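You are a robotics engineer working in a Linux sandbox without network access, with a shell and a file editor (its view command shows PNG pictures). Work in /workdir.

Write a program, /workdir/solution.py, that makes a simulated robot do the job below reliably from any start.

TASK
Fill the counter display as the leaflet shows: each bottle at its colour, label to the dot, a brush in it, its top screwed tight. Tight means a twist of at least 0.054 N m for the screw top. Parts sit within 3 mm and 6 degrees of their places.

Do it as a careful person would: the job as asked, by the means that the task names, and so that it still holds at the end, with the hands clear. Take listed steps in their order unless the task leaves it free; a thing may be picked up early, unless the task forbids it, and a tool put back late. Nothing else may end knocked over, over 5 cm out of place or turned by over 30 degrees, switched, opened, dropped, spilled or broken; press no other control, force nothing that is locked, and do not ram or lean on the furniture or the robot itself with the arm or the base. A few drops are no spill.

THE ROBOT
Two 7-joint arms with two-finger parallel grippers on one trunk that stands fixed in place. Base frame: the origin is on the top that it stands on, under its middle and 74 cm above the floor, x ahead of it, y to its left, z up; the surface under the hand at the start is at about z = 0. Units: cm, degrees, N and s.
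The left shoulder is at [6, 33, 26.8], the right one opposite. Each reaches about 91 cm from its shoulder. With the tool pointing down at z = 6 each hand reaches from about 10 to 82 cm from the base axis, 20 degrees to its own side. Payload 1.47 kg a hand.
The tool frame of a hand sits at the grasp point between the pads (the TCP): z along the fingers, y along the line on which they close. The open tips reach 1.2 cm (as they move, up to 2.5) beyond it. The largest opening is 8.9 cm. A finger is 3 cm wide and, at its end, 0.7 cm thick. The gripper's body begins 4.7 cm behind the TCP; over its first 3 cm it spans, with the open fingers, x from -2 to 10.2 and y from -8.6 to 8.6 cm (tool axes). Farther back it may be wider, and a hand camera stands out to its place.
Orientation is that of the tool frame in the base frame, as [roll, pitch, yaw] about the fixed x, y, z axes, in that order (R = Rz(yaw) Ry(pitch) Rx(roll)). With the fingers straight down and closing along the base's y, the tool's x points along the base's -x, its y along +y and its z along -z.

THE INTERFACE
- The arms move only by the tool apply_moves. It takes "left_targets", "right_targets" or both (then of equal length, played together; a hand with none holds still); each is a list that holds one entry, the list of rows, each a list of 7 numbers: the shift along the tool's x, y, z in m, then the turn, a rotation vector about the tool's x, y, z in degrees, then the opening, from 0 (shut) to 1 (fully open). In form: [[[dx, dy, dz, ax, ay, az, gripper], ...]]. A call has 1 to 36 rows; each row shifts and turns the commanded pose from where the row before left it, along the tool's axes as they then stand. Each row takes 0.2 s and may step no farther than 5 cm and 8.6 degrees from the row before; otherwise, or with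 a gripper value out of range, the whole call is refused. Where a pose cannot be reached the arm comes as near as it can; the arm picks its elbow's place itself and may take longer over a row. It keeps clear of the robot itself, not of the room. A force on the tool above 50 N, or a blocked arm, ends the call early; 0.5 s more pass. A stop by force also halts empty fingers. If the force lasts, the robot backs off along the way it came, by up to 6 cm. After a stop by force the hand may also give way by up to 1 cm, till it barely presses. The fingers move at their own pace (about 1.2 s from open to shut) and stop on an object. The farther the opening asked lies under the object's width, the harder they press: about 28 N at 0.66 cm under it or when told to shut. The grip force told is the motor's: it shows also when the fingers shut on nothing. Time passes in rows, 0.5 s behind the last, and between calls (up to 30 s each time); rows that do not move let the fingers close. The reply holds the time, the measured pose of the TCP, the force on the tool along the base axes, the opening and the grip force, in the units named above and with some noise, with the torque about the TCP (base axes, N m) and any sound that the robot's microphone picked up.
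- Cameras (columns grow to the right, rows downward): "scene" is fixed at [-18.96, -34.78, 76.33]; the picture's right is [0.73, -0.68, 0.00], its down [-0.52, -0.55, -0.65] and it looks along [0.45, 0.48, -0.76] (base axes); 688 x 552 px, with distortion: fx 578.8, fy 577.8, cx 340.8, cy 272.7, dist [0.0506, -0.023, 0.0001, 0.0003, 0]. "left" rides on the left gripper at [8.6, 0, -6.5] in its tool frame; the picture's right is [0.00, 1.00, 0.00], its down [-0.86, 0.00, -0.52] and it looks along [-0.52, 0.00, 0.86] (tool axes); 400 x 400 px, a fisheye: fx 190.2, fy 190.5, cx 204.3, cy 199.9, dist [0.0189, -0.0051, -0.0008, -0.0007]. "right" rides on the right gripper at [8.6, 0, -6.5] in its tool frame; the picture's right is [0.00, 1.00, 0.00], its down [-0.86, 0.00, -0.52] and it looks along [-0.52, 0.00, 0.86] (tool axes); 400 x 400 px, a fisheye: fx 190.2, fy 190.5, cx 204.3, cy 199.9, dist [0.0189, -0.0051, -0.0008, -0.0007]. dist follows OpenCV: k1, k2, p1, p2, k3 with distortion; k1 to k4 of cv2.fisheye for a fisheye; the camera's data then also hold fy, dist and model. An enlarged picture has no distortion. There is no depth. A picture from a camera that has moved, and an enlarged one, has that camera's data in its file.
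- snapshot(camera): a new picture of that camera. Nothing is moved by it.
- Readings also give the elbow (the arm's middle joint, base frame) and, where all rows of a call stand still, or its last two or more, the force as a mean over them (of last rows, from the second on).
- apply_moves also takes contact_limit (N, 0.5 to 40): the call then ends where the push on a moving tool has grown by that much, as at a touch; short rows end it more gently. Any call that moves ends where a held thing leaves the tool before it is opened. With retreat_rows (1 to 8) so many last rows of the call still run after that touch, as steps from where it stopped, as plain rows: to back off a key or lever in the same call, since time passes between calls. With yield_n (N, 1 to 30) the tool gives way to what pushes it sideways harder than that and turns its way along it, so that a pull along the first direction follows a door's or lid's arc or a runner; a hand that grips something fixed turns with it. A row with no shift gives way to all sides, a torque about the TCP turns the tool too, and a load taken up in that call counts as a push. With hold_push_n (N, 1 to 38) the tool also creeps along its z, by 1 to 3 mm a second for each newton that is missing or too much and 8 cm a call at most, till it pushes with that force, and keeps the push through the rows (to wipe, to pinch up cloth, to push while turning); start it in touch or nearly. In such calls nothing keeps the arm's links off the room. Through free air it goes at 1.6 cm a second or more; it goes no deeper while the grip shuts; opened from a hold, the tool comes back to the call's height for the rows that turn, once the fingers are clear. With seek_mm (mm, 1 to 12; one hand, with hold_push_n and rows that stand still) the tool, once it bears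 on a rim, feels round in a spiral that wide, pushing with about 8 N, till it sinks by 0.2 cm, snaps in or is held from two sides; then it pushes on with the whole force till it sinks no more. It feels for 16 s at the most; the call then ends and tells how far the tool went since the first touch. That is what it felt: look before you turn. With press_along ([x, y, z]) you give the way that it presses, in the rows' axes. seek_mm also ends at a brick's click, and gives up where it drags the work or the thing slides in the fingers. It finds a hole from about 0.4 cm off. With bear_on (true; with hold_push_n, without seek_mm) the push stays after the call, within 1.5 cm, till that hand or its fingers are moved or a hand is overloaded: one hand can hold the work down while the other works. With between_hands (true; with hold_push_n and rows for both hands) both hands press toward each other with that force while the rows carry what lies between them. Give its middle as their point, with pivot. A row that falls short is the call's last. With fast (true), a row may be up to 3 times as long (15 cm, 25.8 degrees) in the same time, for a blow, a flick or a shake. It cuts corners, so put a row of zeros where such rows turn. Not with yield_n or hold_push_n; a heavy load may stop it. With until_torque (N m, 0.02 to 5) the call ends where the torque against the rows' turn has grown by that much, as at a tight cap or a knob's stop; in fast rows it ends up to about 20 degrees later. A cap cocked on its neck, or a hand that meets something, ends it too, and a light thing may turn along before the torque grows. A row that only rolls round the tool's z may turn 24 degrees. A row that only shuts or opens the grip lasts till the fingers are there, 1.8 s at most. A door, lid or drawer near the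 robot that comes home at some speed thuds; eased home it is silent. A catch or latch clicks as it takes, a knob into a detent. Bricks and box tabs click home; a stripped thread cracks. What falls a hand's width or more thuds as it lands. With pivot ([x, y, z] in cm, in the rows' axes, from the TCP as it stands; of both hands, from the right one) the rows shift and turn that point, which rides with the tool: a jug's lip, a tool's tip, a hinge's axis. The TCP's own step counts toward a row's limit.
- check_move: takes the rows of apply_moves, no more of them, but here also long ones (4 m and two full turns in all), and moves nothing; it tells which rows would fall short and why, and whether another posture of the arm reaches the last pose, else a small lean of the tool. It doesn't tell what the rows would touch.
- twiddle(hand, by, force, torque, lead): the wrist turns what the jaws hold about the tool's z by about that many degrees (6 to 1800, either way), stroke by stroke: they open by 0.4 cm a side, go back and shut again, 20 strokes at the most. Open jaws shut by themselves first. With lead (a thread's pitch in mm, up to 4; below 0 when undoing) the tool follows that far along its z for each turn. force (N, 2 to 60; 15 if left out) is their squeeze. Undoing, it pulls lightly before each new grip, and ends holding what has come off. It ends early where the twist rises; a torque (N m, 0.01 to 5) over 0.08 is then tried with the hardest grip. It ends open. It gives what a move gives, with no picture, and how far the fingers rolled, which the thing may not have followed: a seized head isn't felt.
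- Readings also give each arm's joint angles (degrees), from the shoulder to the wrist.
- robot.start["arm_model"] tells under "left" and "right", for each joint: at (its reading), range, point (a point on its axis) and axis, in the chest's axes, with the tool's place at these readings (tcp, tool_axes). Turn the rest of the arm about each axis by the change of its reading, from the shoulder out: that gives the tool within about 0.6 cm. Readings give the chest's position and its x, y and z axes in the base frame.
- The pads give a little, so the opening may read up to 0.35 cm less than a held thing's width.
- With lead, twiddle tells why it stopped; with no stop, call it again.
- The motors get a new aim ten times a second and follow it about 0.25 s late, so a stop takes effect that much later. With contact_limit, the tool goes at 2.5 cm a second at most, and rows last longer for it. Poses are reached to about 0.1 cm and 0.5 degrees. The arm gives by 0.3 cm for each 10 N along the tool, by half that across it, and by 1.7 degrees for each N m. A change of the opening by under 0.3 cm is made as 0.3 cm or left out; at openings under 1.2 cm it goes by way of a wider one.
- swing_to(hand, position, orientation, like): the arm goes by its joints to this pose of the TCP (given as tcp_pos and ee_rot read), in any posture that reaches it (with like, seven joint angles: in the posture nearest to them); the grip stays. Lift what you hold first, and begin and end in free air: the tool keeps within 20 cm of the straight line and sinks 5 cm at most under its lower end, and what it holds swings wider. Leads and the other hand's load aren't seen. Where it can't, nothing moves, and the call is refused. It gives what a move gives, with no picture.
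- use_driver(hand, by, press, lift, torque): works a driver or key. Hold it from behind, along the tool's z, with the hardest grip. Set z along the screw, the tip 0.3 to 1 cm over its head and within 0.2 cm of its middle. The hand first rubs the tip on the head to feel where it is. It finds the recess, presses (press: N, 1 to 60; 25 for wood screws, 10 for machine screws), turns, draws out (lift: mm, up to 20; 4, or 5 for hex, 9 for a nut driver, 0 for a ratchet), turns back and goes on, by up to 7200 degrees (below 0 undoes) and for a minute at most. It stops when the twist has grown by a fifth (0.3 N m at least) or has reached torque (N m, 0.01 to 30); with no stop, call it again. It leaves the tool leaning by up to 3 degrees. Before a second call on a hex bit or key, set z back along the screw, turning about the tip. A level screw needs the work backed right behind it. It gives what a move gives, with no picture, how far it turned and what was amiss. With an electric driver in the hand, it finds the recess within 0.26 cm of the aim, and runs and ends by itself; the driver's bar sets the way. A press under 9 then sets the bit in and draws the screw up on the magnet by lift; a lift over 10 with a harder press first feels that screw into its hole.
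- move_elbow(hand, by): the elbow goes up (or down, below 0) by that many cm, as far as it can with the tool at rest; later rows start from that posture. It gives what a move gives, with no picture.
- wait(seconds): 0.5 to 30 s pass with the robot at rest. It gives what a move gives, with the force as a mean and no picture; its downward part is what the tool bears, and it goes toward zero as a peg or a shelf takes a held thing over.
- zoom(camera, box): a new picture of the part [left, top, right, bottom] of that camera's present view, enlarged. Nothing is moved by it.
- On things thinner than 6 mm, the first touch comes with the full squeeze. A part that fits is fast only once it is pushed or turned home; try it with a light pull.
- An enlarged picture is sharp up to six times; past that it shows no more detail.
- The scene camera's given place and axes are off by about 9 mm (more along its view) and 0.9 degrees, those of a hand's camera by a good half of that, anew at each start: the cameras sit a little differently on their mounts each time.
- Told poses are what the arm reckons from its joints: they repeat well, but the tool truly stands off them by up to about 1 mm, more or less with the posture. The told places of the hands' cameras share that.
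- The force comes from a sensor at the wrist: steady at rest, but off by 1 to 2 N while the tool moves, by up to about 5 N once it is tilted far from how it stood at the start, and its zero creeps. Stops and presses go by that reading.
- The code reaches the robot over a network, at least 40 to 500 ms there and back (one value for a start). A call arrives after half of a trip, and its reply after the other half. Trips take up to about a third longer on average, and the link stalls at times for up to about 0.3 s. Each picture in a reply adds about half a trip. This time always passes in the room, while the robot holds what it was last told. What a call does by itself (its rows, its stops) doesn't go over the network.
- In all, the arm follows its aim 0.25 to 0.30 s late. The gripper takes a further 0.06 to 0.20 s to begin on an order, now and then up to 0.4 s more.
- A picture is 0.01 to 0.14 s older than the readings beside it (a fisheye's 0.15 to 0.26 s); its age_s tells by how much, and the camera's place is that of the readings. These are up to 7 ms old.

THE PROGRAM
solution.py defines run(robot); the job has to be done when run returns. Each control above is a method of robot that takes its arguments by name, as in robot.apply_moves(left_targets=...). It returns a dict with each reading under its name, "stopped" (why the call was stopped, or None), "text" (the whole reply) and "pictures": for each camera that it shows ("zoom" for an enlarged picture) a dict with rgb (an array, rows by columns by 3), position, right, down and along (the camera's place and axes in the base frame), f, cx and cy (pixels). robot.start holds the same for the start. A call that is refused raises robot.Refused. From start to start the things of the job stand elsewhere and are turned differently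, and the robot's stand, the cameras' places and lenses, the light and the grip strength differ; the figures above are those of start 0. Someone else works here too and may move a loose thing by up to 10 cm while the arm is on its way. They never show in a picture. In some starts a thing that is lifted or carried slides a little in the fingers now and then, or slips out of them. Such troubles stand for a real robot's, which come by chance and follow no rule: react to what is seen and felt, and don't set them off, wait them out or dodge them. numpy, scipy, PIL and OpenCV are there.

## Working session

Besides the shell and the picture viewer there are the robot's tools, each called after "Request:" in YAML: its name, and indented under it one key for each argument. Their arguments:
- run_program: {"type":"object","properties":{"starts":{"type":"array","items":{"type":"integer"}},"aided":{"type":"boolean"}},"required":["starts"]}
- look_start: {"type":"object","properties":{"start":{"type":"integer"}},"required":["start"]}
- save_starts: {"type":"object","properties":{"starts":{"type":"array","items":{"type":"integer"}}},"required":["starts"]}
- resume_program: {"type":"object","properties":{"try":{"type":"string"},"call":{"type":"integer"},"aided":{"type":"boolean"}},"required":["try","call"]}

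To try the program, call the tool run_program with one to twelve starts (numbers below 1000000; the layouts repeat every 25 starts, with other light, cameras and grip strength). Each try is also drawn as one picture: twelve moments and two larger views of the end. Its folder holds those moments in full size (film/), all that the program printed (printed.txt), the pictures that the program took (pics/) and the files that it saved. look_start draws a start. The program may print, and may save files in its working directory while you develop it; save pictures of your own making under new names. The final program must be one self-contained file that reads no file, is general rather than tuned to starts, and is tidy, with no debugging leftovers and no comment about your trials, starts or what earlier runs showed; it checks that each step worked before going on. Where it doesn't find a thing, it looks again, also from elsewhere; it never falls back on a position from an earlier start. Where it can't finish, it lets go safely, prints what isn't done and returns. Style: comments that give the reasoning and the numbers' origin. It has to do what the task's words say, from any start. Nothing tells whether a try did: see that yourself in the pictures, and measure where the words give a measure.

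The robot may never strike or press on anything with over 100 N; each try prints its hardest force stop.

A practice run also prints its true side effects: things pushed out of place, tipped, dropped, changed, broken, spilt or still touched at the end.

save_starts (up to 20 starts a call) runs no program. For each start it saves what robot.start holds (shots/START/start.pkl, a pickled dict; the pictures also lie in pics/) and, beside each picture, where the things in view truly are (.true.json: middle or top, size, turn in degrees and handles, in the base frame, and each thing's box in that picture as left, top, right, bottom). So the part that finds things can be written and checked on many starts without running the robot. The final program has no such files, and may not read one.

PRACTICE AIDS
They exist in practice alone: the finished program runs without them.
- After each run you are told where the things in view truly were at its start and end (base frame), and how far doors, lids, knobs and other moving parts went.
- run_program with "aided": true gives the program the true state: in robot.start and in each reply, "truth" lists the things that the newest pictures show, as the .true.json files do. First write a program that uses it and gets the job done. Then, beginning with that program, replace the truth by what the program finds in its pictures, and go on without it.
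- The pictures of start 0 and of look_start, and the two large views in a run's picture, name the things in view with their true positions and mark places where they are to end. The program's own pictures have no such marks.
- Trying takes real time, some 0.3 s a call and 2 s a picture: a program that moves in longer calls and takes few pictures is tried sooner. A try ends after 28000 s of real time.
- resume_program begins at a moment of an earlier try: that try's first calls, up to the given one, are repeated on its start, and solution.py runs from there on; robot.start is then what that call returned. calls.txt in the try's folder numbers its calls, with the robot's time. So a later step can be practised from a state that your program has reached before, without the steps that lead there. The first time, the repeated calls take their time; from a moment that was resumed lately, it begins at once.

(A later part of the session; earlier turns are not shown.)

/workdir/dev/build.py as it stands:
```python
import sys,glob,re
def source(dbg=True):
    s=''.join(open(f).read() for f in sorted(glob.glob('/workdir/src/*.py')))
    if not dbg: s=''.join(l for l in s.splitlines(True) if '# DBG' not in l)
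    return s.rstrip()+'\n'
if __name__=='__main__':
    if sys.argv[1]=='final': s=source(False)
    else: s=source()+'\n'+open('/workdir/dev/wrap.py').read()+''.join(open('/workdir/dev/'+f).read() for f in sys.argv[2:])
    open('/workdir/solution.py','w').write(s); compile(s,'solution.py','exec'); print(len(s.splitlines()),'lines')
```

```bash
cd /workdir; cp -r src src_bak8; cat src/00_head.py src/10_geometry.py src/15_things.py src/20_picture.py src/25_fitting.py
```

```text
"""Fill the counter display: six bottles, their brushes, their tops, then the header card.

Units are cm, degrees, N and N m, in the base frame unless a name says otherwise.
"""

import contextlib
import copy
import heapq
import itertools
from functools import cached_property

import cv2
import numpy as np
from scipy import ndimage
from scipy.optimize import least_squares, linear_sum_assignment
from scipy.spatial.transform import Rotation


class Trouble(Exception):
    """A step didn't go as planned; the job looks again and makes a new plan."""


class Refusal(Trouble):
    """The robot won't move as it is asked to; nothing has been touched."""


class Missing(Trouble):
    """A thing isn't where it was; it is likely to be near a place."""

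    def __init__(self, thing, near):
        super().__init__(f"a {thing.kind} isn't where it was")
        self.thing, self.near = thing, near


# A fit may break down on a picture that doesn't show what it should; that is a trouble too.
SETBACKS = (Trouble, ValueError, IndexError, cv2.error)


# ======================================================================================
# Geometry
# ======================================================================================

UP = np.array([0.0, 0.0, 1.0])


def vec(*numbers):
    return np.array(numbers, float)


def norm(v):
    return np.linalg.norm(v, axis=-1)


def unit(v):
    return v / np.maximum(norm(v), 1e-9)[..., None]


def wrap(degrees):
    return (degrees + 180.0) % 360.0 - 180.0


def heading(v):
    return float(np.degrees(np.arctan2(v[1], v[0])))


def level(yaw):
    """The level unit vector with this heading."""
    return vec(np.cos(np.radians(yaw)), np.sin(np.radians(yaw)), 0.0)


def rot(axis, degrees):
    """The turn about the x, y or z axis; an array of angles gives an array of matrices."""
    a = np.radians(degrees)
    k = "xyz".index(axis)
    i, j = (k + 1) % 3, (k + 2) % 3
    R = np.zeros(np.shape(a) + (3, 3))
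    R[..., k, k] = 1.0
    R[..., i, i] = R[..., j, j] = np.cos(a)
    R[..., j, i] = np.sin(a)
    R[..., i, j] = -np.sin(a)
    return R


def turn(rotvec):
    return Rotation.from_rotvec(rotvec, degrees=True).as_matrix()


def rotvec(R):
    return Rotation.from_matrix(R).as_rotvec(degrees=True)


def tool_down(yaw, tilt=0.0, roll=0.0):
    """Fingers down, the camera's side toward the heading yaw.

    A positive tilt leans the tool about its closing line so that the camera rises.
    """
    return rot("z", yaw) @ np.diag([1.0, -1.0, -1.0]) @ rot("y", tilt) @ rot("x", roll)


class Pose:
    """A frame: its place p and its axes, the columns of R."""

    def __init__(self, p=(0, 0, 0), R=None):
        self.p = np.array(p, float)
        self.R = np.eye(3) if R is None else np.array(R, float)

    def __matmul__(self, other):
        return Pose(self.at(other.p), self.R @ other.R)

    def inverse(self):
        return Pose(-self.p @ self.R, self.R.T)

    def at(self, points):
        return np.asarray(points, float) @ self.R.T + self.p

    def local(self, points):
        return (np.asarray(points, float) - self.p) @ self.R

    def shifted(self, by):
        return Pose(self.p + by, self.R)

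    def raised(self, by):
        return self.shifted(UP * by)

    def toward(self, other, share):
        return Pose(self.p + share * (other.p - self.p),
                    self.R @ turn(share * rotvec(self.R.T @ other.R)))

    def gap(self, other):
        """The distance and the angle to another pose."""
        return float(norm(other.p - self.p)), float(norm(rotvec(self.R.T @ other.R)))

    @property
    def yaw(self):
        return heading(self.R[:, 0])

    @property
    def is_upright(self):
        return self.R[2, 2] > 0.9

    @property
    def is_inverted(self):
        return self.R[2, 2] < -0.9


def upright(p, yaw=0.0):
    return Pose(p, rot("z", yaw))


def along_path(poses, step=2.5, angle=12.0):
    """The poses with others filled in, so that no step is longer than given."""
    out = [poses[0]]
    for a, b in zip(poses, poses[1:]):
        distance, turned = a.gap(b)
        n = int(max(1, np.ceil(distance / step), np.ceil(turned / angle)))
        out += [a.toward(b, (i + 1) / n) for i in range(n)]
    return out


def grid(*axes):
    """All points with these x, y and z values, indexed in that order."""
    return np.stack(np.meshgrid(*axes, indexing="ij"), axis=-1).astype(float)


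def box_corners(size):
    return grid(*[(-side / 2, side / 2) for side in size]).reshape(-1, 3)


class Solids:
    """Boxes as (pose, size, rounding); the rounding of their upright edges makes cylinders."""

    def __init__(self, boxes):
        self.axes = np.hstack([pose.R for pose, _, _ in boxes])
        self.offset = np.hstack([pose.p @ pose.R for pose, _, _ in boxes])
        self.half = np.array([size for _, size, _ in boxes], float) / 2
        self.rounding = np.array([rounding for _, _, rounding in boxes], float)

    def distance(self, points):
        """From each point to the nearest box; negative inside one."""
        local = points @ self.axes - self.offset
        d = np.abs(local.reshape(points.shape[:-1] + self.half.shape)) - self.half
        dx, dy, dz = d[..., 0] + self.rounding, d[..., 1] + self.rounding, d[..., 2]
        side = (np.sqrt(np.maximum(dx, 0) ** 2 + np.maximum(dy, 0) ** 2)
                + np.minimum(np.maximum(dx, dy), 0) - self.rounding)
        return (np.sqrt(np.maximum(side, 0) ** 2 + np.maximum(dz, 0) ** 2)
                + np.minimum(np.maximum(side, dz), 0)).min(axis=-1)


# ======================================================================================
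# The things of the job. Their sizes were measured in enlarged pictures.
# ======================================================================================

# Each thing's frame has its origin under its middle and z along its upright axis. A
# bottle's label and the card's print face -y. The display's origin lies under the middle
# of its row of dots, which runs along x; the pockets and the slot lie behind it, at +y.
DISPLAY_TOP = 2.2
DOT_RADIUS = 0.9
DOTS = vec(*[(5.0 * (k - 2.5), 0.0, DISPLAY_TOP) for k in range(6)])
POCKETS = DOTS + (0.0, 3.2, -1.0)   # the middles of their floors
SLOT = vec(0.0, 7.42, 0.8)
RACK_TOP = 5.0
RACK_HOLES = vec(*[(3.5 * i, 4.0 * j, 0.8) for i in (-1, 0, 1) for j in (-0.5, 0.5)])

BOTTLE_WIDTH, BOTTLE_DIAGONAL, BOTTLE_HEIGHT = 2.8, 3.55, 4.9
NECK_WIDTH, NECK_FROM = 1.3, 3.7
TOP_WIDTH, TOP_LENGTH = 1.9, 3.4
HEAD_WIDTH, BRUSH_LENGTH = 1.2, 5.2
CARD_LENGTH, CARD_THICKNESS, CARD_HEIGHT = 16.0, 0.2, 11.0
WIDTHS = {"bottle": BOTTLE_WIDTH, "top": TOP_WIDTH, "brush": HEAD_WIDTH, "card": CARD_THICKNESS}
LENGTHS = {"bottle": BOTTLE_HEIGHT, "top": TOP_LENGTH}
BLOCKS = ("display", "rack", "rest")

# Boxes as (middle, size, rounding of the upright edges).
SHAPES = {
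    "display": [((0, 3.3, 1.1), (32, 10, DISPLAY_TOP), 0)],
    "rack": [((0, 0, 2.5), (11.5, 8, RACK_TOP), 0)],
    "rest": [((0, 0, 0.9), (18, 5, 1.8), 0)],
    "card": [((0, 0, 5.5), (CARD_LENGTH, CARD_THICKNESS, CARD_HEIGHT), 0)],
    "bottle": [((0, 0, 1.85), (BOTTLE_WIDTH, BOTTLE_WIDTH, 3.7), 0.3),
               ((0, 0, 4.3), (1.4, 1.4, 1.2), 0.7)],
    "brush": [((0, 0, 4.7), (HEAD_WIDTH, HEAD_WIDTH, 1.0), 0.6),
              ((0, 0, 2.1), (0.4, 0.4, 4.2), 0.2)],
    "top": [((0, 0, 1.7), (TOP_WIDTH, TOP_WIDTH, TOP_LENGTH), 0.95)],
}

# Balls (x, y, z, radius) that cover a thing while it is carried.
LOAD_BALLS = {
    "card": [(x, 0, z, 1.0) for x in np.linspace(-7.3, 7.3, 7) for z in (0.8, 4, 7, 10.2)],
    "bottle": [(0, 0, 1.7, 2.3), (0, 0, 4.2, 0.9)],
    "brush": [(0, 0, z, 0.6) for z in (0.5, 2, 3.4, 4.7)],
    "top": [(0, 0, 1.0, 1.3), (0, 0, 2.4, 1.3)],
}


class Thing:
    def __init__(self, kind, pose, base=None):
        self.kind, self.pose = kind, pose
        self.base = base        # the rack, rest or display in which it sits
        self.home = None        # the number of its pocket, once it is in the display
        self.colour = None
        self.is_tight = False
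        self.troubles = 0
        self.has_stayed = False     # it seemed to be gone, but a better view found it in place
        # How plainly each side shows its label or open end (see MARKS); NaN till it is seen.
        self.marks = np.full({"bottle": 4, "top": 2}.get(kind, 1), np.nan)

    @property
    def is_oriented(self):
        return self.marks[0] >= 1 or not np.isnan(self.marks[1:]).any()

    def boxes(self):
        return [(self.pose @ Pose(middle), size, rounding)
                for middle, size, rounding in SHAPES[self.kind]]

    @property
    def middle(self):
        return self.pose.at(SHAPES[self.kind][0][0])


# ======================================================================================
# Pictures
# ======================================================================================

# A hand camera's told place and axes (right, down, along) in the tool frame.
CAMERA_PLACE = vec(8.6, 0.0, -6.5)
CAMERA_AXES = rot("y", -31.13) @ rot("z", 90.0)

# The tints (see Picture.tint) of the green table and of grey under the room's light.
TABLE_TINT, GREY_TINT = vec(0.21, 0.06), vec(0.03, 0.15)


class Mount:
    """How a camera really sits on its hand: its place, and its turn from the told axes."""

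    def __init__(self):
        self.place, self.twist = CAMERA_PLACE.copy(), np.zeros(3)


class Picture:
    """A hand camera's picture, whole (a fisheye) or enlarged (a pinhole)."""

    def __init__(self, data, tool, mount):
        self.rgb, self.tool, self.mount = data["rgb"], tool, mount
        self.focal = vec(data["f"], data.get("fy", data["f"]))
        self.middle = vec(data["cx"], data["cy"])
        self.fisheye = data["dist"] if data.get("model") == "fisheye" else None
        u, _, vt = np.linalg.svd(vec(data["right"], data["down"], data["along"]).T)
        self.told_axes = u @ vt

    @property
    def camera(self):
        """The camera's pose. The told axes have more digits than the tool's reading."""
        tool_axes = self.told_axes @ CAMERA_AXES.T
        return Pose(self.tool.p + tool_axes @ self.mount.place,
                    self.told_axes @ turn(self.mount.twist))

    def pixels(self, v):
        """The pixels at which directions in the camera's frame appear."""
        if self.fisheye is None:
            return v[..., :2] / np.maximum(v[..., 2:], 1e-3) * self.focal + self.middle
        side = np.hypot(v[..., 0], v[..., 1]) + 1e-9
        angle = np.minimum(np.arctan2(side, v[..., 2]), 1.6)
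        bent = angle * np.polyval([*self.fisheye[::-1], 1.0], angle * angle)
        return v[..., :2] * (bent / side)[..., None] * self.focal + self.middle

    def project(self, points):
        return self.pixels(self.camera.local(points))

    def inside(self, pixels, border=1):
        size = vec(*self.rgb.shape[1::-1])
        return np.all((pixels >= border) & (pixels <= size - 1 - border), axis=-1)

    def read(self, image, pixels):
        """Interpolated values of an image of this picture's size; zero outside it."""
        flat = pixels.reshape(-1, 2).astype(np.float32)
        padded = np.resize(flat, (len(flat) // 1024 + 1, 1024, 2))   # remap takes no long rows
        values = cv2.remap(image, padded, None, cv2.INTER_LINEAR)
        values = values.reshape((-1,) + image.shape[2:])[:len(flat)]
        return values.reshape(pixels.shape[:-1] + image.shape[2:])

    def sample(self, image, points):
        return self.read(image, self.project(points))

    def cover(self, pose, size):
        """The pixels that a box covers, as far as it lies before the camera."""
        points = pose.at(grid(*[np.linspace(-0.5, 0.5, 7)] * 3).reshape(-1, 3) * size)
        points = points[self.camera.local(points)[:, 2] > 3]
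        mask = np.zeros(self.rgb.shape[:2], np.uint8)
        if len(points):
            cv2.fillConvexPoly(mask, cv2.convexHull(np.int32(self.project(points))), 1)
        return mask > 0

    @cached_property
    def logs(self):
        """Logarithms of the colours: their differences don't change with the light."""
        return np.log(cv2.GaussianBlur(self.rgb.astype(np.float32), (0, 0), 0.8) + 10)

    @cached_property
    def tint(self):
        """Per pixel, how green and how warm it is."""
        red, green, blue = cv2.split(self.logs)
        return np.dstack([green - (red + blue) / 2, red - blue])

    @cached_property
    def table(self):
        """The table's tint and brightness here; each picture has a colour cast of its own."""
        tint, bright = self.tint[::3, ::3], self.logs[::3, ::3, 1]
        like = (norm((tint - TABLE_TINT) / (0.1, 0.4)) < 1) & (bright > 3.8)
        if like.mean() < 0.02:
            return TABLE_TINT, float(np.median(bright))
        return np.median(tint[like], axis=0), float(np.median(bright[like]))

    def unlike(self, tint):
        """0 on a ground of this tint, in light or shade, and 1 on other colours or grey."""
        off = norm((self.tint - tint) / (0.2, 0.5))
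        return np.clip((off - 0.2) / 0.6, 0, 1).astype(np.float32)

    @cached_property
    def tinted(self):
        return self.unlike(self.table[0])

    @cached_property
    def apart(self):
        """As tinted, for whole pictures: a small green thing shows mainly by being dark."""
        bright, weight = self.logs[..., 1], self.bare + 1e-3
        around = cv2.GaussianBlur(bright * weight, (0, 0), 8) / cv2.GaussianBlur(weight, (0, 0), 8)
        return np.maximum(self.tinted, np.clip((np.abs(around - bright) - 0.15) / 0.35, 0, 1))

    @cached_property
    def bare(self):
        """1 where the table's tint is seen for certain; dark pixels have no sure tint."""
        bare = (self.tinted < 0.4) & (self.logs[..., 1] > 3.5)
        return cv2.morphologyEx(np.uint8(bare), cv2.MORPH_OPEN, np.ones((3, 3))).astype(np.float32)

    @cached_property
    def wood(self):
        """1 well inside the warm tint of wood; the margin drops the leaflet's small prints."""
        green, warm = cv2.split(np.float32(self.tint - self.table[0] + TABLE_TINT))
        wood = (warm > 0.45) & (green < 0.17) & (self.logs[..., 1] > 3.6)
        wood = cv2.morphologyEx(np.uint8(wood), cv2.MORPH_OPEN, np.ones((11, 11)))
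        return cv2.erode(wood, np.ones((5, 5))).astype(np.float32)

    @cached_property
    def white(self):
        """The weakest colour, as a share of the brightest white in the picture."""
        weakest = cv2.GaussianBlur(self.rgb.min(axis=2).astype(np.float32), (0, 0), 0.7)
        return weakest / max(np.percentile(weakest, 99.5), 1.0)


# ======================================================================================
# Fitting shapes to pictures: first a coarse search, then their outlines
# ======================================================================================

def circle(radius, z, count=24):
    a = np.linspace(0, 2 * np.pi, count, endpoint=False)
    return np.c_[radius * np.cos(a), radius * np.sin(a), np.full(count, z)]


def patch(middle, half, pitch, z):
    """A level square of points about a middle."""
    steps = pitch * np.arange(-round(half / pitch), round(half / pitch) + 1)
    return grid(middle[0] + steps, middle[1] + steps, [z])[:, :, 0]


def correlate(values, weights):
    return cv2.filter2D(values.astype(np.float32), -1, weights.astype(np.float32),
                        borderType=cv2.BORDER_CONSTANT)


def contrast(inside, outside):
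    """Weights that give the mean of one region less the mean of another."""
    return inside / inside.sum() - outside / outside.sum()


def within(local, middle, half):
    return np.all(np.abs(local[..., :2] - middle) <= half, axis=-1)


def best_place(points, scores, yaws, near=None, reach=None):
    """The best score and its pose, from scores(yaw) on a patch of points."""
    barred = 0.0 if near is None else 1e6 * (norm(points[..., :2] - near[:2]) > reach)
    best = (-np.inf, None)
    for yaw in yaws:
        score = scores(yaw) - barred
        i = np.unravel_index(score.argmax(), score.shape)
        if score[i] > best[0]:
            best = (float(score[i]), upright(points[i] * (1, 1, 0), yaw))
    return best


def outline(picture, points, count=64):
    """Points spread along the outline of a convex shape, and its normals in the picture."""
    pixels = picture.project(points)
    ring = cv2.convexHull(pixels.astype(np.float32), returnPoints=False)[:, 0]
    sides = np.roll(pixels[ring], -1, axis=0) - pixels[ring]
    ends = np.cumsum(norm(sides))
    places = (np.arange(count) + 0.5) / count * ends[-1]
    i = np.searchsorted(ends, places)
    share = ((ends[i] - places) / norm(sides[i]))[:, None]
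    return (share * points[ring[i]] + (1 - share) * points[np.roll(ring, -1)[i]],
            unit(sides[i, ::-1] * (1, -1)))


def slide_on_table(pose, change, about):
    """Shift a pose along x and y and, with a third number, turn it about the vertical."""
    turned = rot("z", np.degrees(change[2]) if len(change) > 2 else 0.0)
    return Pose(about + turned @ (pose.p - about) + (change[0], change[1], 0), turned @ pose.R)


def fit_outline(views, points, pose, freedoms=3, reaches=(0.4, 0.25, 0.15, 0.1), counts=None):
    """Move a convex shape until its outline lies where each view's image falls off.

    views are pairs of a picture and an image of it that is high on the shape. Blur makes a
    shape look larger or smaller all round, so each view's outline may also grow.
    counts(picture, points, normals) may tell which parts of the outline are to be used.
    Gives the pose, the share of the outline that fits, and the growth.
    """
    for reach in reaches:
        about = pose.at(points.mean(axis=0))
        offsets = np.linspace(-reach, reach, 41)
        slopes, misses, strengths, whole = [], [], [], 0
        for index, (picture, image) in enumerate(views):
            edge, normals = outline(picture, pose.at(points))
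            scale = picture.focal[0] / picture.camera.local(about)[2]    # pixels to the cm
            pixels = picture.project(edge)
            probes = pixels[:, None] + normals[:, None] * (offsets * scale)[:, None]
            apron = normals[:, None] * max(1.5, 0.04 * scale)
            fall = picture.read(image, probes - apron) - picture.read(image, probes + apron)
            used = counts(picture, edge, normals) if counts else np.full(len(edge), True)
            seen, whole = used & picture.inside(probes, 3).all(axis=1), whole + used.sum()
            fall *= 1 - 0.3 * (offsets / reach) ** 2
            peak = np.maximum(fall - 0.7 * fall.max(axis=1, keepdims=True), 0) + 1e-9
            peak[np.abs(offsets - offsets[fall.argmax(axis=1), None]) > 0.08] = 0
            misses.append((peak @ offsets / peak.sum(axis=1))[seen])
            strengths.append(fall.max(axis=1)[seen])
            nudged = [slide_on_table(pose, change, about).at(pose.local(edge))
                      for change in 0.01 * np.eye(freedoms)]
            slope = [np.sum((picture.project(p) - pixels) * normals, axis=1) / (0.01 * scale)
                     for p in nudged]
            growth = np.tile(np.arange(len(views)) == index, (len(edge), 1))
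            slopes.append(np.c_[np.transpose(slope), growth][seen])
        slopes, misses, strengths = map(np.concatenate, (slopes, misses, strengths))
        sharp = strengths > 0.12
        if sharp.sum() < 12:
            return pose, 0.0, 0.0
        weights = sharp * np.minimum(strengths, 0.4) / 0.4
        damping = np.diag([0.05] * freedoms + [3.0] * len(views))
        left = misses * 0
        for _ in range(5):
            robust = weights / (1 + (left / (0.2 * reach)) ** 2)
            change = np.linalg.solve(slopes.T * robust @ slopes + damping,
                                     slopes.T @ (robust * misses))
            left = misses - slopes @ change
        pose = slide_on_table(pose, change[:freedoms], about)
    fitting = np.sum(sharp & (np.abs(left) < 0.6 * reach))
    return pose, fitting / max(len(sharp), 0.62 * whole), float(change[freedoms:].mean())
```

```bash
cd /workdir; cat src/30_arm.py src/40_hand.py
```

```text
# ======================================================================================
# The arms' shape and reach
# ======================================================================================

# The joints' axes and the links' lengths of arm_model with all joints at zero. The left
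# arm is the mirror image of the right one.
JOINT_AXES = "zyzyzyz"
UPPER_ARM = vec(5.25, 0, 29.3)
FOREARM = vec(-7.75, 0, 34.25)
WRIST_TO_TCP = vec(-7.6, 0, 24.68)
TOOL_AT_ZERO = np.diag([-1.0, -1.0, 1.0])
FULL_OPENING = 8.88

# Balls (x, y, z, radius) that cover the links, read off side views of the arm. Links 1
# to 3 count from the shoulder, link 4 from the elbow, links 5 and 6 from the wrist.
LINK_BALLS = {
    1: [(0.9, 0, -7.5, 4.8), (-0.2, -0.4, 0.2, 5.8), (1.9, -2.1, -0.2, 3.8)],
    2: [(0, 8.5, 0, 4.7), (0, 8.5, 7, 4.3), (0, 4, 12, 4.7), (0, 0, 16, 4.6)],
    3: [(1, 1.5, 22, 4.5), (5.25, 5, 29.3, 4.3), (5.25, -1, 29.3, 4.3)],
    4: [(0, -7.5, 0, 4.4), (-4.5, -6, 5.5, 4.3), (-7.75, -1, 11, 4.4)],
    5: [(0, 0, -16, 4.0), (0, -2.5, -11, 3.8), (0, -6, -5.5, 3.2), (0, -5.5, 0, 3.8)],
    6: [(0, 0, 0, 3.9), (-7.6, 0, -0.8, 3.9), (-4, 0, 2.5, 3.9), (-7.6, 0, 5, 3.9)],
}
BALL_LINK = np.array([link for link, balls in LINK_BALLS.items() for _ in balls])
BALLS = np.array([ball for balls in LINK_BALLS.values() for ball in balls], float)

# The robot keeps clear of itself as if its parts were thicker by a guard, which was
# measured with check_move. Most parts have the same one.
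GUARD = 0.8

# Balls (x, y, z, radius, guard) for the gripper's body, its camera and the box on its back.
BODY_BALLS = np.array(
    [(0, y, -6.6, 2.5, 0.9) for y in (-3, 0, 3)] + [(0, y, -10, 3.2, 0.9) for y in (-2.2, 2.2)]
    + [(0, y, -14.5, 3.9, 0.3) for y in (-1, 1)]
    + [(9.3, 0, -8.1, 2.3, 0), (5.5, 0, -11.3, 1.2, 0), (-4.5, 0, -10, 2.3, 0)], float)
FINGER_BALLS = 28   # so many of hand_balls() belong to the fingers


def tip_reach(opening):
    """How far the tips stand beyond the TCP: they swing on links of 5.5 cm."""
    return np.sqrt(5.5 ** 2 - (opening / 2 - 0.85) ** 2) - 3.0


def hand_balls(opening):
    """Balls that cover the hand: pads (3.1 by 0.7 cm), the bars behind them, the links."""
    tip, y = tip_reach(opening), opening / 2
    finger = [(x, y + 0.35, tip - back, 0.36, GUARD)
              for x in (-1.2, 0, 1.2) for back in (0.36, 1.7, 3.2)]
    finger += [(0, y + 0.7, tip - 1.6, 0.8, 0.9), (0, y + 0.7, tip - 3.0, 0.8, 0.9),
               (0, y + 1.2, tip - 4.6, 1.5, 0.6), (0, y + 3.0, tip - 5.9, 1.0, 0.4),
               (0, 5.0 + 0.62 * y, -3.6 - 0.7 * y, 1.0, 0.4)]
    finger = np.array(finger, float)
    return np.vstack([finger, finger * (1, -1, 1, 1, 1), BODY_BALLS])


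def with_load(balls, kind, hold):
    """The hand's balls and those of a thing that it holds."""
    load = vec(*LOAD_BALLS[kind])
    return np.vstack([balls, np.c_[hold.at(load[:, :3]), load[:, 3], np.full(len(load), GUARD)]])


class Kinematics:
    """Forward and inverse kinematics of one arm, on arrays of postures in degrees."""

    def __init__(self, start, side):
        model = start["arm_model"][side]
        self.shoulder = vec(*start["chest position"]) + model["point"][0]
        self.range = np.array(model["range"], float)
        self.mirror = np.diag([1.0, -1.0 if side == "left" else 1.0, 1.0])

    def chain(self, q):
        """Each link's origin and axes, and the TCP, for a right arm at the origin."""
        R, origin, links = np.eye(3), np.zeros((len(q), 3)), []
        for joint, axis in enumerate(JOINT_AXES):
            if joint in (3, 4, 6):
                origin = origin + R @ {3: UPPER_ARM, 4: FOREARM, 6: WRIST_TO_TCP}[joint]
            R = R @ rot(axis, q[:, joint])
            links.append((origin, R))
        return links

    def forward(self, q):
        """The TCP's places, the tool's axes and the middles of the links' balls."""
        links = self.chain(q)
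        middles = [origin[:, None] + BALLS[BALL_LINK == link, :3] @ R.swapaxes(1, 2)
                   for link, (origin, R) in enumerate(links, start=1)]
        tcp, R = links[-1]
        return (tcp @ self.mirror + self.shoulder,
                self.mirror @ R @ TOOL_AT_ZERO @ self.mirror,
                np.concatenate(middles, axis=1) @ self.mirror + self.shoulder)

    def pose(self, q):
        p, R, _ = self.forward(q[None])
        return Pose(p[0], R[0])

    def follow(self, q, pose, rounds=3):
        """Where postures go for a pose nearby: the robot takes the least joint motion.

        Those that don't get there come back as NaN.
        """
        p = (pose.p - self.shoulder) @ self.mirror
        R7 = self.mirror @ pose.R @ self.mirror @ TOOL_AT_ZERO
        for _ in range(rounds):
            links = self.chain(q)
            tcp, R = links[-1]
            axes = np.stack([R[:, :, "xyz".index(axis)]
                             for axis, (_, R) in zip(JOINT_AXES, links)], axis=1)
            arms = tcp[:, None] - np.stack([origin for origin, _ in links], axis=1)
            J = np.concatenate([np.cross(axes, arms), 30 * axes], axis=2)   # 30 cm a radian
            error = np.hstack([p - tcp, 15 * np.cross(R, R7[None], axis=1).sum(axis=2)])
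            weights = np.linalg.solve(J.swapaxes(1, 2) @ J + 0.1 * np.eye(6), error[..., None])
            q = q + np.degrees(J @ weights)[..., 0]
        return np.where(norm(error)[:, None] < 0.3, q, np.nan)

    def inverse(self, pose):
        """Postures for a pose, always in the same order; NaN where one doesn't exist.

        The spare joint is spent on the side of the tool to which the wrist stands off.
        That fixes the wrist and so the elbow's angle; the forearm has to be square to
        the sixth axis, which leaves two swivels, each with two shoulder postures.
        """
        p = self.mirror @ (pose.p - self.shoulder)
        R7 = self.mirror @ pose.R @ self.mirror @ TOOL_AT_ZERO
        q7 = wrap(np.arange(0.0, 360.0, 6.0) - heading(-p @ R7))
        R6 = R7 @ rot("z", -q7)
        wrist = p - R6 @ WRIST_TO_TCP
        a, b = norm(UPPER_ARM), norm(FOREARM)
        with np.errstate(invalid="ignore"):
            q4 = np.degrees(np.arccos(UPPER_ARM @ FOREARM / (a * b))
                            + np.arccos((norm(wrist) ** 2 - a * a - b * b) / (2 * a * b)))
            bend = rot("y", q4)
            line0 = unit(UPPER_ARM + bend @ FOREARM)
            across0 = np.cross([0.0, 1.0, 0.0], line0)
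            line, axis6 = unit(wrist), R6[:, :, 1]
            lean = np.sum(line * axis6, axis=1)
            square = axis6 - lean[:, None] * line
            share = (-lean * np.sum(bend[:, :, 2] * line0, axis=1)
                     / (np.sum(bend[:, :, 2] * across0, axis=1) * norm(square)))[:, None]
            rest = np.sqrt(1 - share ** 2) * np.cross(unit(square), line)
        frame0 = np.stack([line0, across0, np.cross(line0, across0)], axis=1)
        postures = []
        for across in (share * unit(square) + rest, share * unit(square) - rest):
            R3 = np.stack([line, across, np.cross(line, across)], axis=2) @ frame0
            R56 = (R3 @ bend).swapaxes(1, 2) @ R6
            q5 = np.degrees(np.arctan2(-R56[:, 0, 1], R56[:, 1, 1]))
            q6 = wrap(np.degrees(np.arctan2(-R56[:, 2, 0], R56[:, 2, 2])) - 40) + 40
            for s in (1, -1):
                q1 = np.degrees(np.arctan2(s * R3[:, 1, 2], s * R3[:, 0, 2]))
                q2 = s * np.degrees(np.arccos(np.clip(R3[:, 2, 2], -1, 1)))
                q3 = np.degrees(np.arctan2(s * R3[:, 2, 1], -s * R3[:, 2, 0]))
                postures.append(np.stack([q1, q2, q3, q4, q5, q6, q7], axis=1))
        return np.concatenate(postures)

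    def slack(self, q):
        """Degrees left to the nearest joint limit; negative for a posture that is NaN."""
        left = np.minimum(q - self.range[:, 0], self.range[:, 1] - q)
        return np.nan_to_num(left, nan=-1.0).min(axis=-1)


# ======================================================================================
# Moving a hand and looking with it
# ======================================================================================

class Link:
    """The robot's controls, with its newest readings."""

    def __init__(self, robot):
        self.robot, self.readings = robot, robot.start

    def call(self, control, **arguments):
        try:
            reply = getattr(self.robot, control)(**arguments)
        except self.robot.Refused as refusal:
            raise Refusal(str(refusal)) from refusal
        if "left_tcp_pos" in reply:
            self.readings = reply
        return reply


class Hand:
    def __init__(self, link, side):
        self.link, self.side = link, side
        self.arm = Kinematics(link.readings, side)
        self.mount = Mount()
        self.lens = link.readings["pictures"][side]
        self.aim = self.pose    # the commanded pose, from which rows count
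        self.asked = min(self.opening, FULL_OPENING)
        self.load = None        # the thing that it holds
        self.hold = None        # that thing's pose in the tool frame
        self.width = 0.0        # and its width between the pads
        self.has_missed = False     # the load didn't go in with this hold
        self.failed_postures = []

    def reading(self, name):
        return np.array(self.link.readings[f"{self.side}_{name}"], float)

    @property
    def pose(self):
        turned = Rotation.from_euler("xyz", self.reading("ee_rot"), degrees=True)
        return Pose(self.reading("tcp_pos"), turned.as_matrix())

    @property
    def posture(self):
        return self.reading("joint angles")

    @property
    def opening(self):
        return float(self.reading("gripper_width"))

    @property
    def is_empty(self):
        """The fingers are told to shut 0.8 cm under the width; the pads give by half that."""
        return self.opening < self.asked + min(0.35, 0.4 * self.width)

    def check_load(self):
        if self.load is not None and self.is_empty:
            thing, self.load = self.load, None
            raise Missing(thing, self.pose.p)

    def rows(self, path):
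        return [[*(a.local(b.p) / 100).tolist(), *rotvec(a.R.T @ b.R).tolist(),
                 self.asked / FULL_OPENING] for a, b in zip(path, path[1:])]

    def move(self, *poses, step=4.0, angle=8.0, rest=1, **limits):
        """Go straight through the poses and rest some rows. Tells if a limit stopped it."""
        path = along_path([self.aim, *poses], step, angle) + [poses[-1]] * rest
        for first in range(0, len(path) - 1, 36):
            part = path[first:first + 37]
            targets = {f"{self.side}_targets": [self.rows(part)]}
            stopped = self.link.call("apply_moves", **targets, **limits)["stopped"]
            self.aim = part[-1]
            if stopped:
                # After a stop the commanded pose lies on the path, as far as the tool got.
                here = self.pose
                self.aim = min(along_path(part, 0.02, 0.25),
                               key=lambda p: norm(vec(*p.gap(here)) * (1, 0.1)))
            distance, turned = self.aim.gap(self.pose)
            # The commanded pose isn't told and drifts from the sum of the rows, while the
            # measured one sticks some 0.03 cm off it: halfway between them is the best guess.
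            astray = distance > 0.6 or turned > 3.0
            self.aim = self.aim.toward(self.pose, 1.0 if astray else 0.5)
            self.check_load()
            if stopped:
                return stopped
            if astray:
                self.failed_postures.append(self.posture)
                raise Trouble(f"the {self.side} hand fell short by {distance:.1f} cm")
        return None

    def reaches(self, *poses):
        """Ask the robot whether it would get through these poses: it keeps clear of itself."""
        rows = self.rows(along_path([self.aim, *poses], 2.0, 20.0))
        reply = self.link.call("check_move", **{f"{self.side}_targets": [rows]})
        return "fall short" not in reply["text"]

    def check_reach(self, *poses):
        if not self.reaches(*poses):
            self.failed_postures.append(self.posture)
            raise Refusal(f"the {self.side} arm would fall short from this posture")

    def press(self, force, **seek):
        """Push straight down for a moment; with seek_mm, feel round till the load sinks."""
        targets = {f"{self.side}_targets": [self.rows([self.aim] * 9)]}
        self.link.call("apply_moves", **targets, hold_push_n=force, **seek,
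                       press_along=(-UP @ self.aim.R).tolist())
        self.aim = self.pose

    def grip(self, opening):
        self.asked = float(np.clip(opening, 0.0, FULL_OPENING))
        targets = {f"{self.side}_targets": [self.rows([self.aim, self.aim])]}
        self.link.call("apply_moves", **targets)

    def swing(self, posture, pose=None):
        """Go by the joints to a posture; its pose may be given more exactly."""
        pose = pose or self.arm.pose(posture)
        angles = Rotation.from_matrix(pose.R).as_euler("xyz", degrees=True)
        reply = self.link.call("swing_to", hand=self.side, position=pose.p.tolist(),
                               orientation=angles.tolist(), like=posture.tolist())
        distance, turned = pose.gap(self.pose)
        astray = reply["stopped"] or distance > 1.0 or turned > 4.0
        self.aim = self.pose if astray else pose
        self.check_load()
        if astray:
            raise Trouble(f"the {self.side} arm's swing ended early: {reply['stopped']}")

    def snapshot(self):
        data = self.link.call("snapshot", camera=self.side)["pictures"][self.side]
        return Picture(data, self.pose, self.mount)

    def zoom(self, point, radius):
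        """An enlarged picture of a ball about a point, or None if that is out of view."""
        direction = Pose(self.pose.at(self.mount.place), self.pose.R @ CAMERA_AXES).local(point)
        whole = Picture(self.lens, self.pose, self.mount)
        middle, size = whole.pixels(direction), min(whole.rgb.shape[:2])
        if not whole.inside(middle, 20):
            return None
        # Enlarging more than six times shows no more detail.
        half = np.clip(whole.focal[0] * np.arctan(radius / norm(direction)), size / 12, size / 3)
        middle = np.clip(middle, half, size - half)
        box = [int(round(v)) for v in (*(middle - half), *(middle + half))]
        data = self.link.call("zoom", camera=self.side, box=box)["pictures"]["zoom"]
        return Picture(data, self.pose, self.mount)
```

```bash
cd /workdir/dev; python3 build.py final
```

```text
2775 lines
```

Request:
run_program:
  starts: [311,324,303]

```text
start 311: the program ran to its end; ended at 1732 s after 1000 calls; force stops 0; side effects: none; picture: runs/043_start311/film.png
truly, at the start (base frame, cm): counter display middle [20.1, 8.9, 1.1], turned -88.0 degrees; square bottle middle [15.4, 57.4, 2.5], turned -84.0 degrees; bottle brush insert middle [15.2, -13.7, 3.4], turned -81.0 degrees; square bottle middle [9.5, -22.3, 2.5], turned 25.0 degrees; bottle brush insert middle [15.8, -17.2, 3.4], turned -81.0 degrees; square bottle middle [38.9, 33.6, 2.5], turned -96.0 degrees; bottle brush insert middle [16.3, -20.6, 3.4], turned -81.0 degrees; square bottle middle [19.8, 41.3, 2.5], turned 177.0 degrees; bottle brush insert middle [19.1, -13.1, 3.4], turned -81.0 degrees; square bottle middle [33.8, 38.9, 2.5], turned 101.0 degrees; bottle brush insert middle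 [19.7, -16.5, 3.4], turned -81.0 degrees; square bottle middle [36.7, -37.1, 2.5], turned 7.0 degrees; bottle brush insert middle [20.3, -20.0, 3.4], turned -81.0 degrees; header card middle [36.1, -5.7, 6.1], turned -61.0 degrees; screw top middle [4.1, 19.7, 1.0], turned 106.0 degrees; screw top middle [15.0, 35.0, 1.0], turned 102.0 degrees
truly, at the end (base frame, cm): counter display middle [20.1, 8.9, 1.1], turned -88.0 degrees; square bottle middle [19.7, 21.4, 3.7], turned -87.0 degrees; bottle brush insert middle [19.9, 16.4, 4.5], turned -56.0 degrees; square bottle middle [19.9, 16.4, 3.7], turned -87.0 degrees; bottle brush insert middle [20.2, 6.3, 4.5], turned 35.0 degrees; square bottle middle [20.0, 11.4, 3.7], turned -87.0 degrees; bottle brush insert middle [20.6, -3.6, 4.5], turned -115.0 degrees; square bottle middle [20.2, 6.3, 3.7], turned -87.0 degrees; square bottle middle [20.4, 1.4, 3.7], turned -87.0 degrees; square bottle middle [20.5, -3.6, 3.7], turned -87.0 degrees; bottle brush insert middle [20.4, 1.4, 4.5], turned 97.0 degrees; header card middle [24.3, 9.0, 6.3], turned -88.0 degrees; screw top middle [19.7, 21.4, 6.7], turned -117.0 degrees; screw top middle [20.5, -3.6, 6.7], turned -62.0 degrees; screw top middle [19.9, 16.4, 6.7], turned -16.0 degrees; screw top middle [20.0, 11.4, 6.7], turned -170.0 degrees
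The display is filled.

start 324: the program ran to its end; ended at 2093 s after 1022 calls; force stops 0; side effects: none; picture: runs/043_start324/film.png
truly, at the start (base frame, cm): counter display middle [22.7, -20.7, 1.1], turned -85.0 degrees; square bottle middle [12.8, 20.7, 2.5], turned 151.0 degrees; bottle brush insert middle [22.8, -44.8, 3.4], turned -105.0 degrees; square bottle middle [21.7, -62.1, 2.5], turned -115.0 degrees; bottle brush insert middle [21.8, -48.2, 3.4], turned -105.0 degrees; square bottle middle [41.2, 6.5, 2.5], turned 156.0 degrees; bottle brush insert middle [20.9, -51.6, 3.4], turned -105.0 degrees; bottle brush insert middle [26.6, -45.9, 3.4], turned -105.0 degrees; square bottle middle [31.8, 23.7, 2.5], turned 96.0 degrees; bottle brush insert middle [25.7, -49.3, 3.4], turned -105.0 degrees; square bottle middle [28.4, -63.8, 2.5], turned -4.0 degrees; bottle brush insert middle [24.8, -52.7, 3.4], turned -105.0 degrees; header card middle [38.4, -42.1, 6.1], turned -91.0 degrees; screw top middle [3.9, -8.2, 1.0], turned -38.0 degrees; screw top middle [8.8, -0.9, 1.7], turned -70.0 degrees; screw top middle [37.4, -5.7, 1.0], turned 130.0 degrees
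truly, at the end (base frame, cm): counter display middle [22.6, -20.9, 1.1], turned -85.0 degrees; square bottle middle [21.6, -8.4, 3.7], turned -85.0 degrees; square bottle middle [22.0, -13.4, 3.7], turned -85.0 degrees; square bottle middle [22.4, -18.4, 3.7], turned -84.0 degrees; square bottle middle [22.8, -23.4, 3.7], turned -84.0 degrees; square bottle middle [23.2, -28.4, 3.7], turned -84.0 degrees; square bottle middle [23.6, -33.3, 3.7], turned -84.0 degrees; header card middle [26.8, -20.6, 6.3], turned -85.0 degrees; screw top middle [22.8, -23.4, 6.7], turned -94.0 degrees; screw top middle [23.2, -28.4, 6.7], turned -120.0 degrees; screw top middle [21.6, -8.4, 6.7], turned 94.0 degrees; screw top middle [23.6, -33.3, 6.7], turned -73.0 degrees; screw top middle [22.4, -18.4, 6.7], turned 159.0 degrees; screw top middle [22.0, -13.4, 6.7], turned 98.0 degrees
The display is filled.

start 303: the program ran to its end; ended at 1638 s after 1033 calls; force stops 0; side effects: none; picture: runs/043_start303/film.png
truly, at the start (base frame, cm): counter display middle [23.5, -21.4, 1.1], turned 91.0 degrees; square bottle middle [6.8, 11.8, 2.5], turned -62.0 degrees; bottle brush insert middle [20.5, -41.5, 3.4], turned -90.0 degrees; square bottle middle [10.8, -45.5, 2.5], turned 82.0 degrees; bottle brush insert middle [20.5, -45.0, 3.4], turned -90.0 degrees; square bottle middle [38.3, -1.0, 2.5], turned 34.0 degrees; bottle brush insert middle [20.5, -48.5, 3.4], turned -90.0 degrees; square bottle middle [13.7, 15.0, 2.5], turned 54.0 degrees; bottle brush insert middle [24.5, -41.5, 3.4], turned -90.0 degrees; square bottle middle [27.5, 20.1, 2.5], turned 130.0 degrees; bottle brush insert middle [24.5, -45.0, 3.4], turned -90.0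 degrees; square bottle middle [19.4, -62.5, 2.5], turned 165.0 degrees; bottle brush insert middle [24.5, -48.5, 3.4], turned -90.0 degrees; header card middle [36.0, -43.9, 6.1], turned -83.0 degrees; screw top middle [30.9, 4.0, 1.0], turned -94.0 degrees; screw top middle [10.5, -1.7, 1.7], turned -117.0 degrees
truly, at the end (base frame, cm): counter display middle [23.5, -21.4, 1.1], turned 91.0 degrees; square bottle middle [23.6, -33.9, 3.7], turned 92.0 degrees; bottle brush insert middle [23.6, -28.9, 4.5], turned -59.0 degrees; square bottle middle [23.6, -28.9, 3.7], turned 91.0 degrees; bottle brush insert middle [23.5, -18.9, 4.5], turned 2.0 degrees; square bottle middle [23.5, -23.9, 3.7], turned 91.0 degrees; bottle brush insert middle [23.3, -8.9, 4.5], turned 0.0 degrees; square bottle middle [23.5, -18.9, 3.7], turned 91.0 degrees; square bottle middle [23.4, -13.9, 3.7], turned 91.0 degrees; bottle brush insert middle [23.5, -24.0, 4.5], turned -57.0 degrees; square bottle middle [23.3, -8.9, 3.7], turned 91.0 degrees; bottle brush insert middle [23.4, -13.9, 4.5], turned 5.0 degrees; header card middle [19.3, -21.5, 6.3], turned 91.0 degrees; screw top middle [23.5, -18.9, 6.7], turned 68.0 degrees; screw top middle [23.5, -23.9, 6.7], turned -144.0 degrees; screw top middle [23.6, -33.9, 6.7], turned 80.0 degrees
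The display is filled.
```

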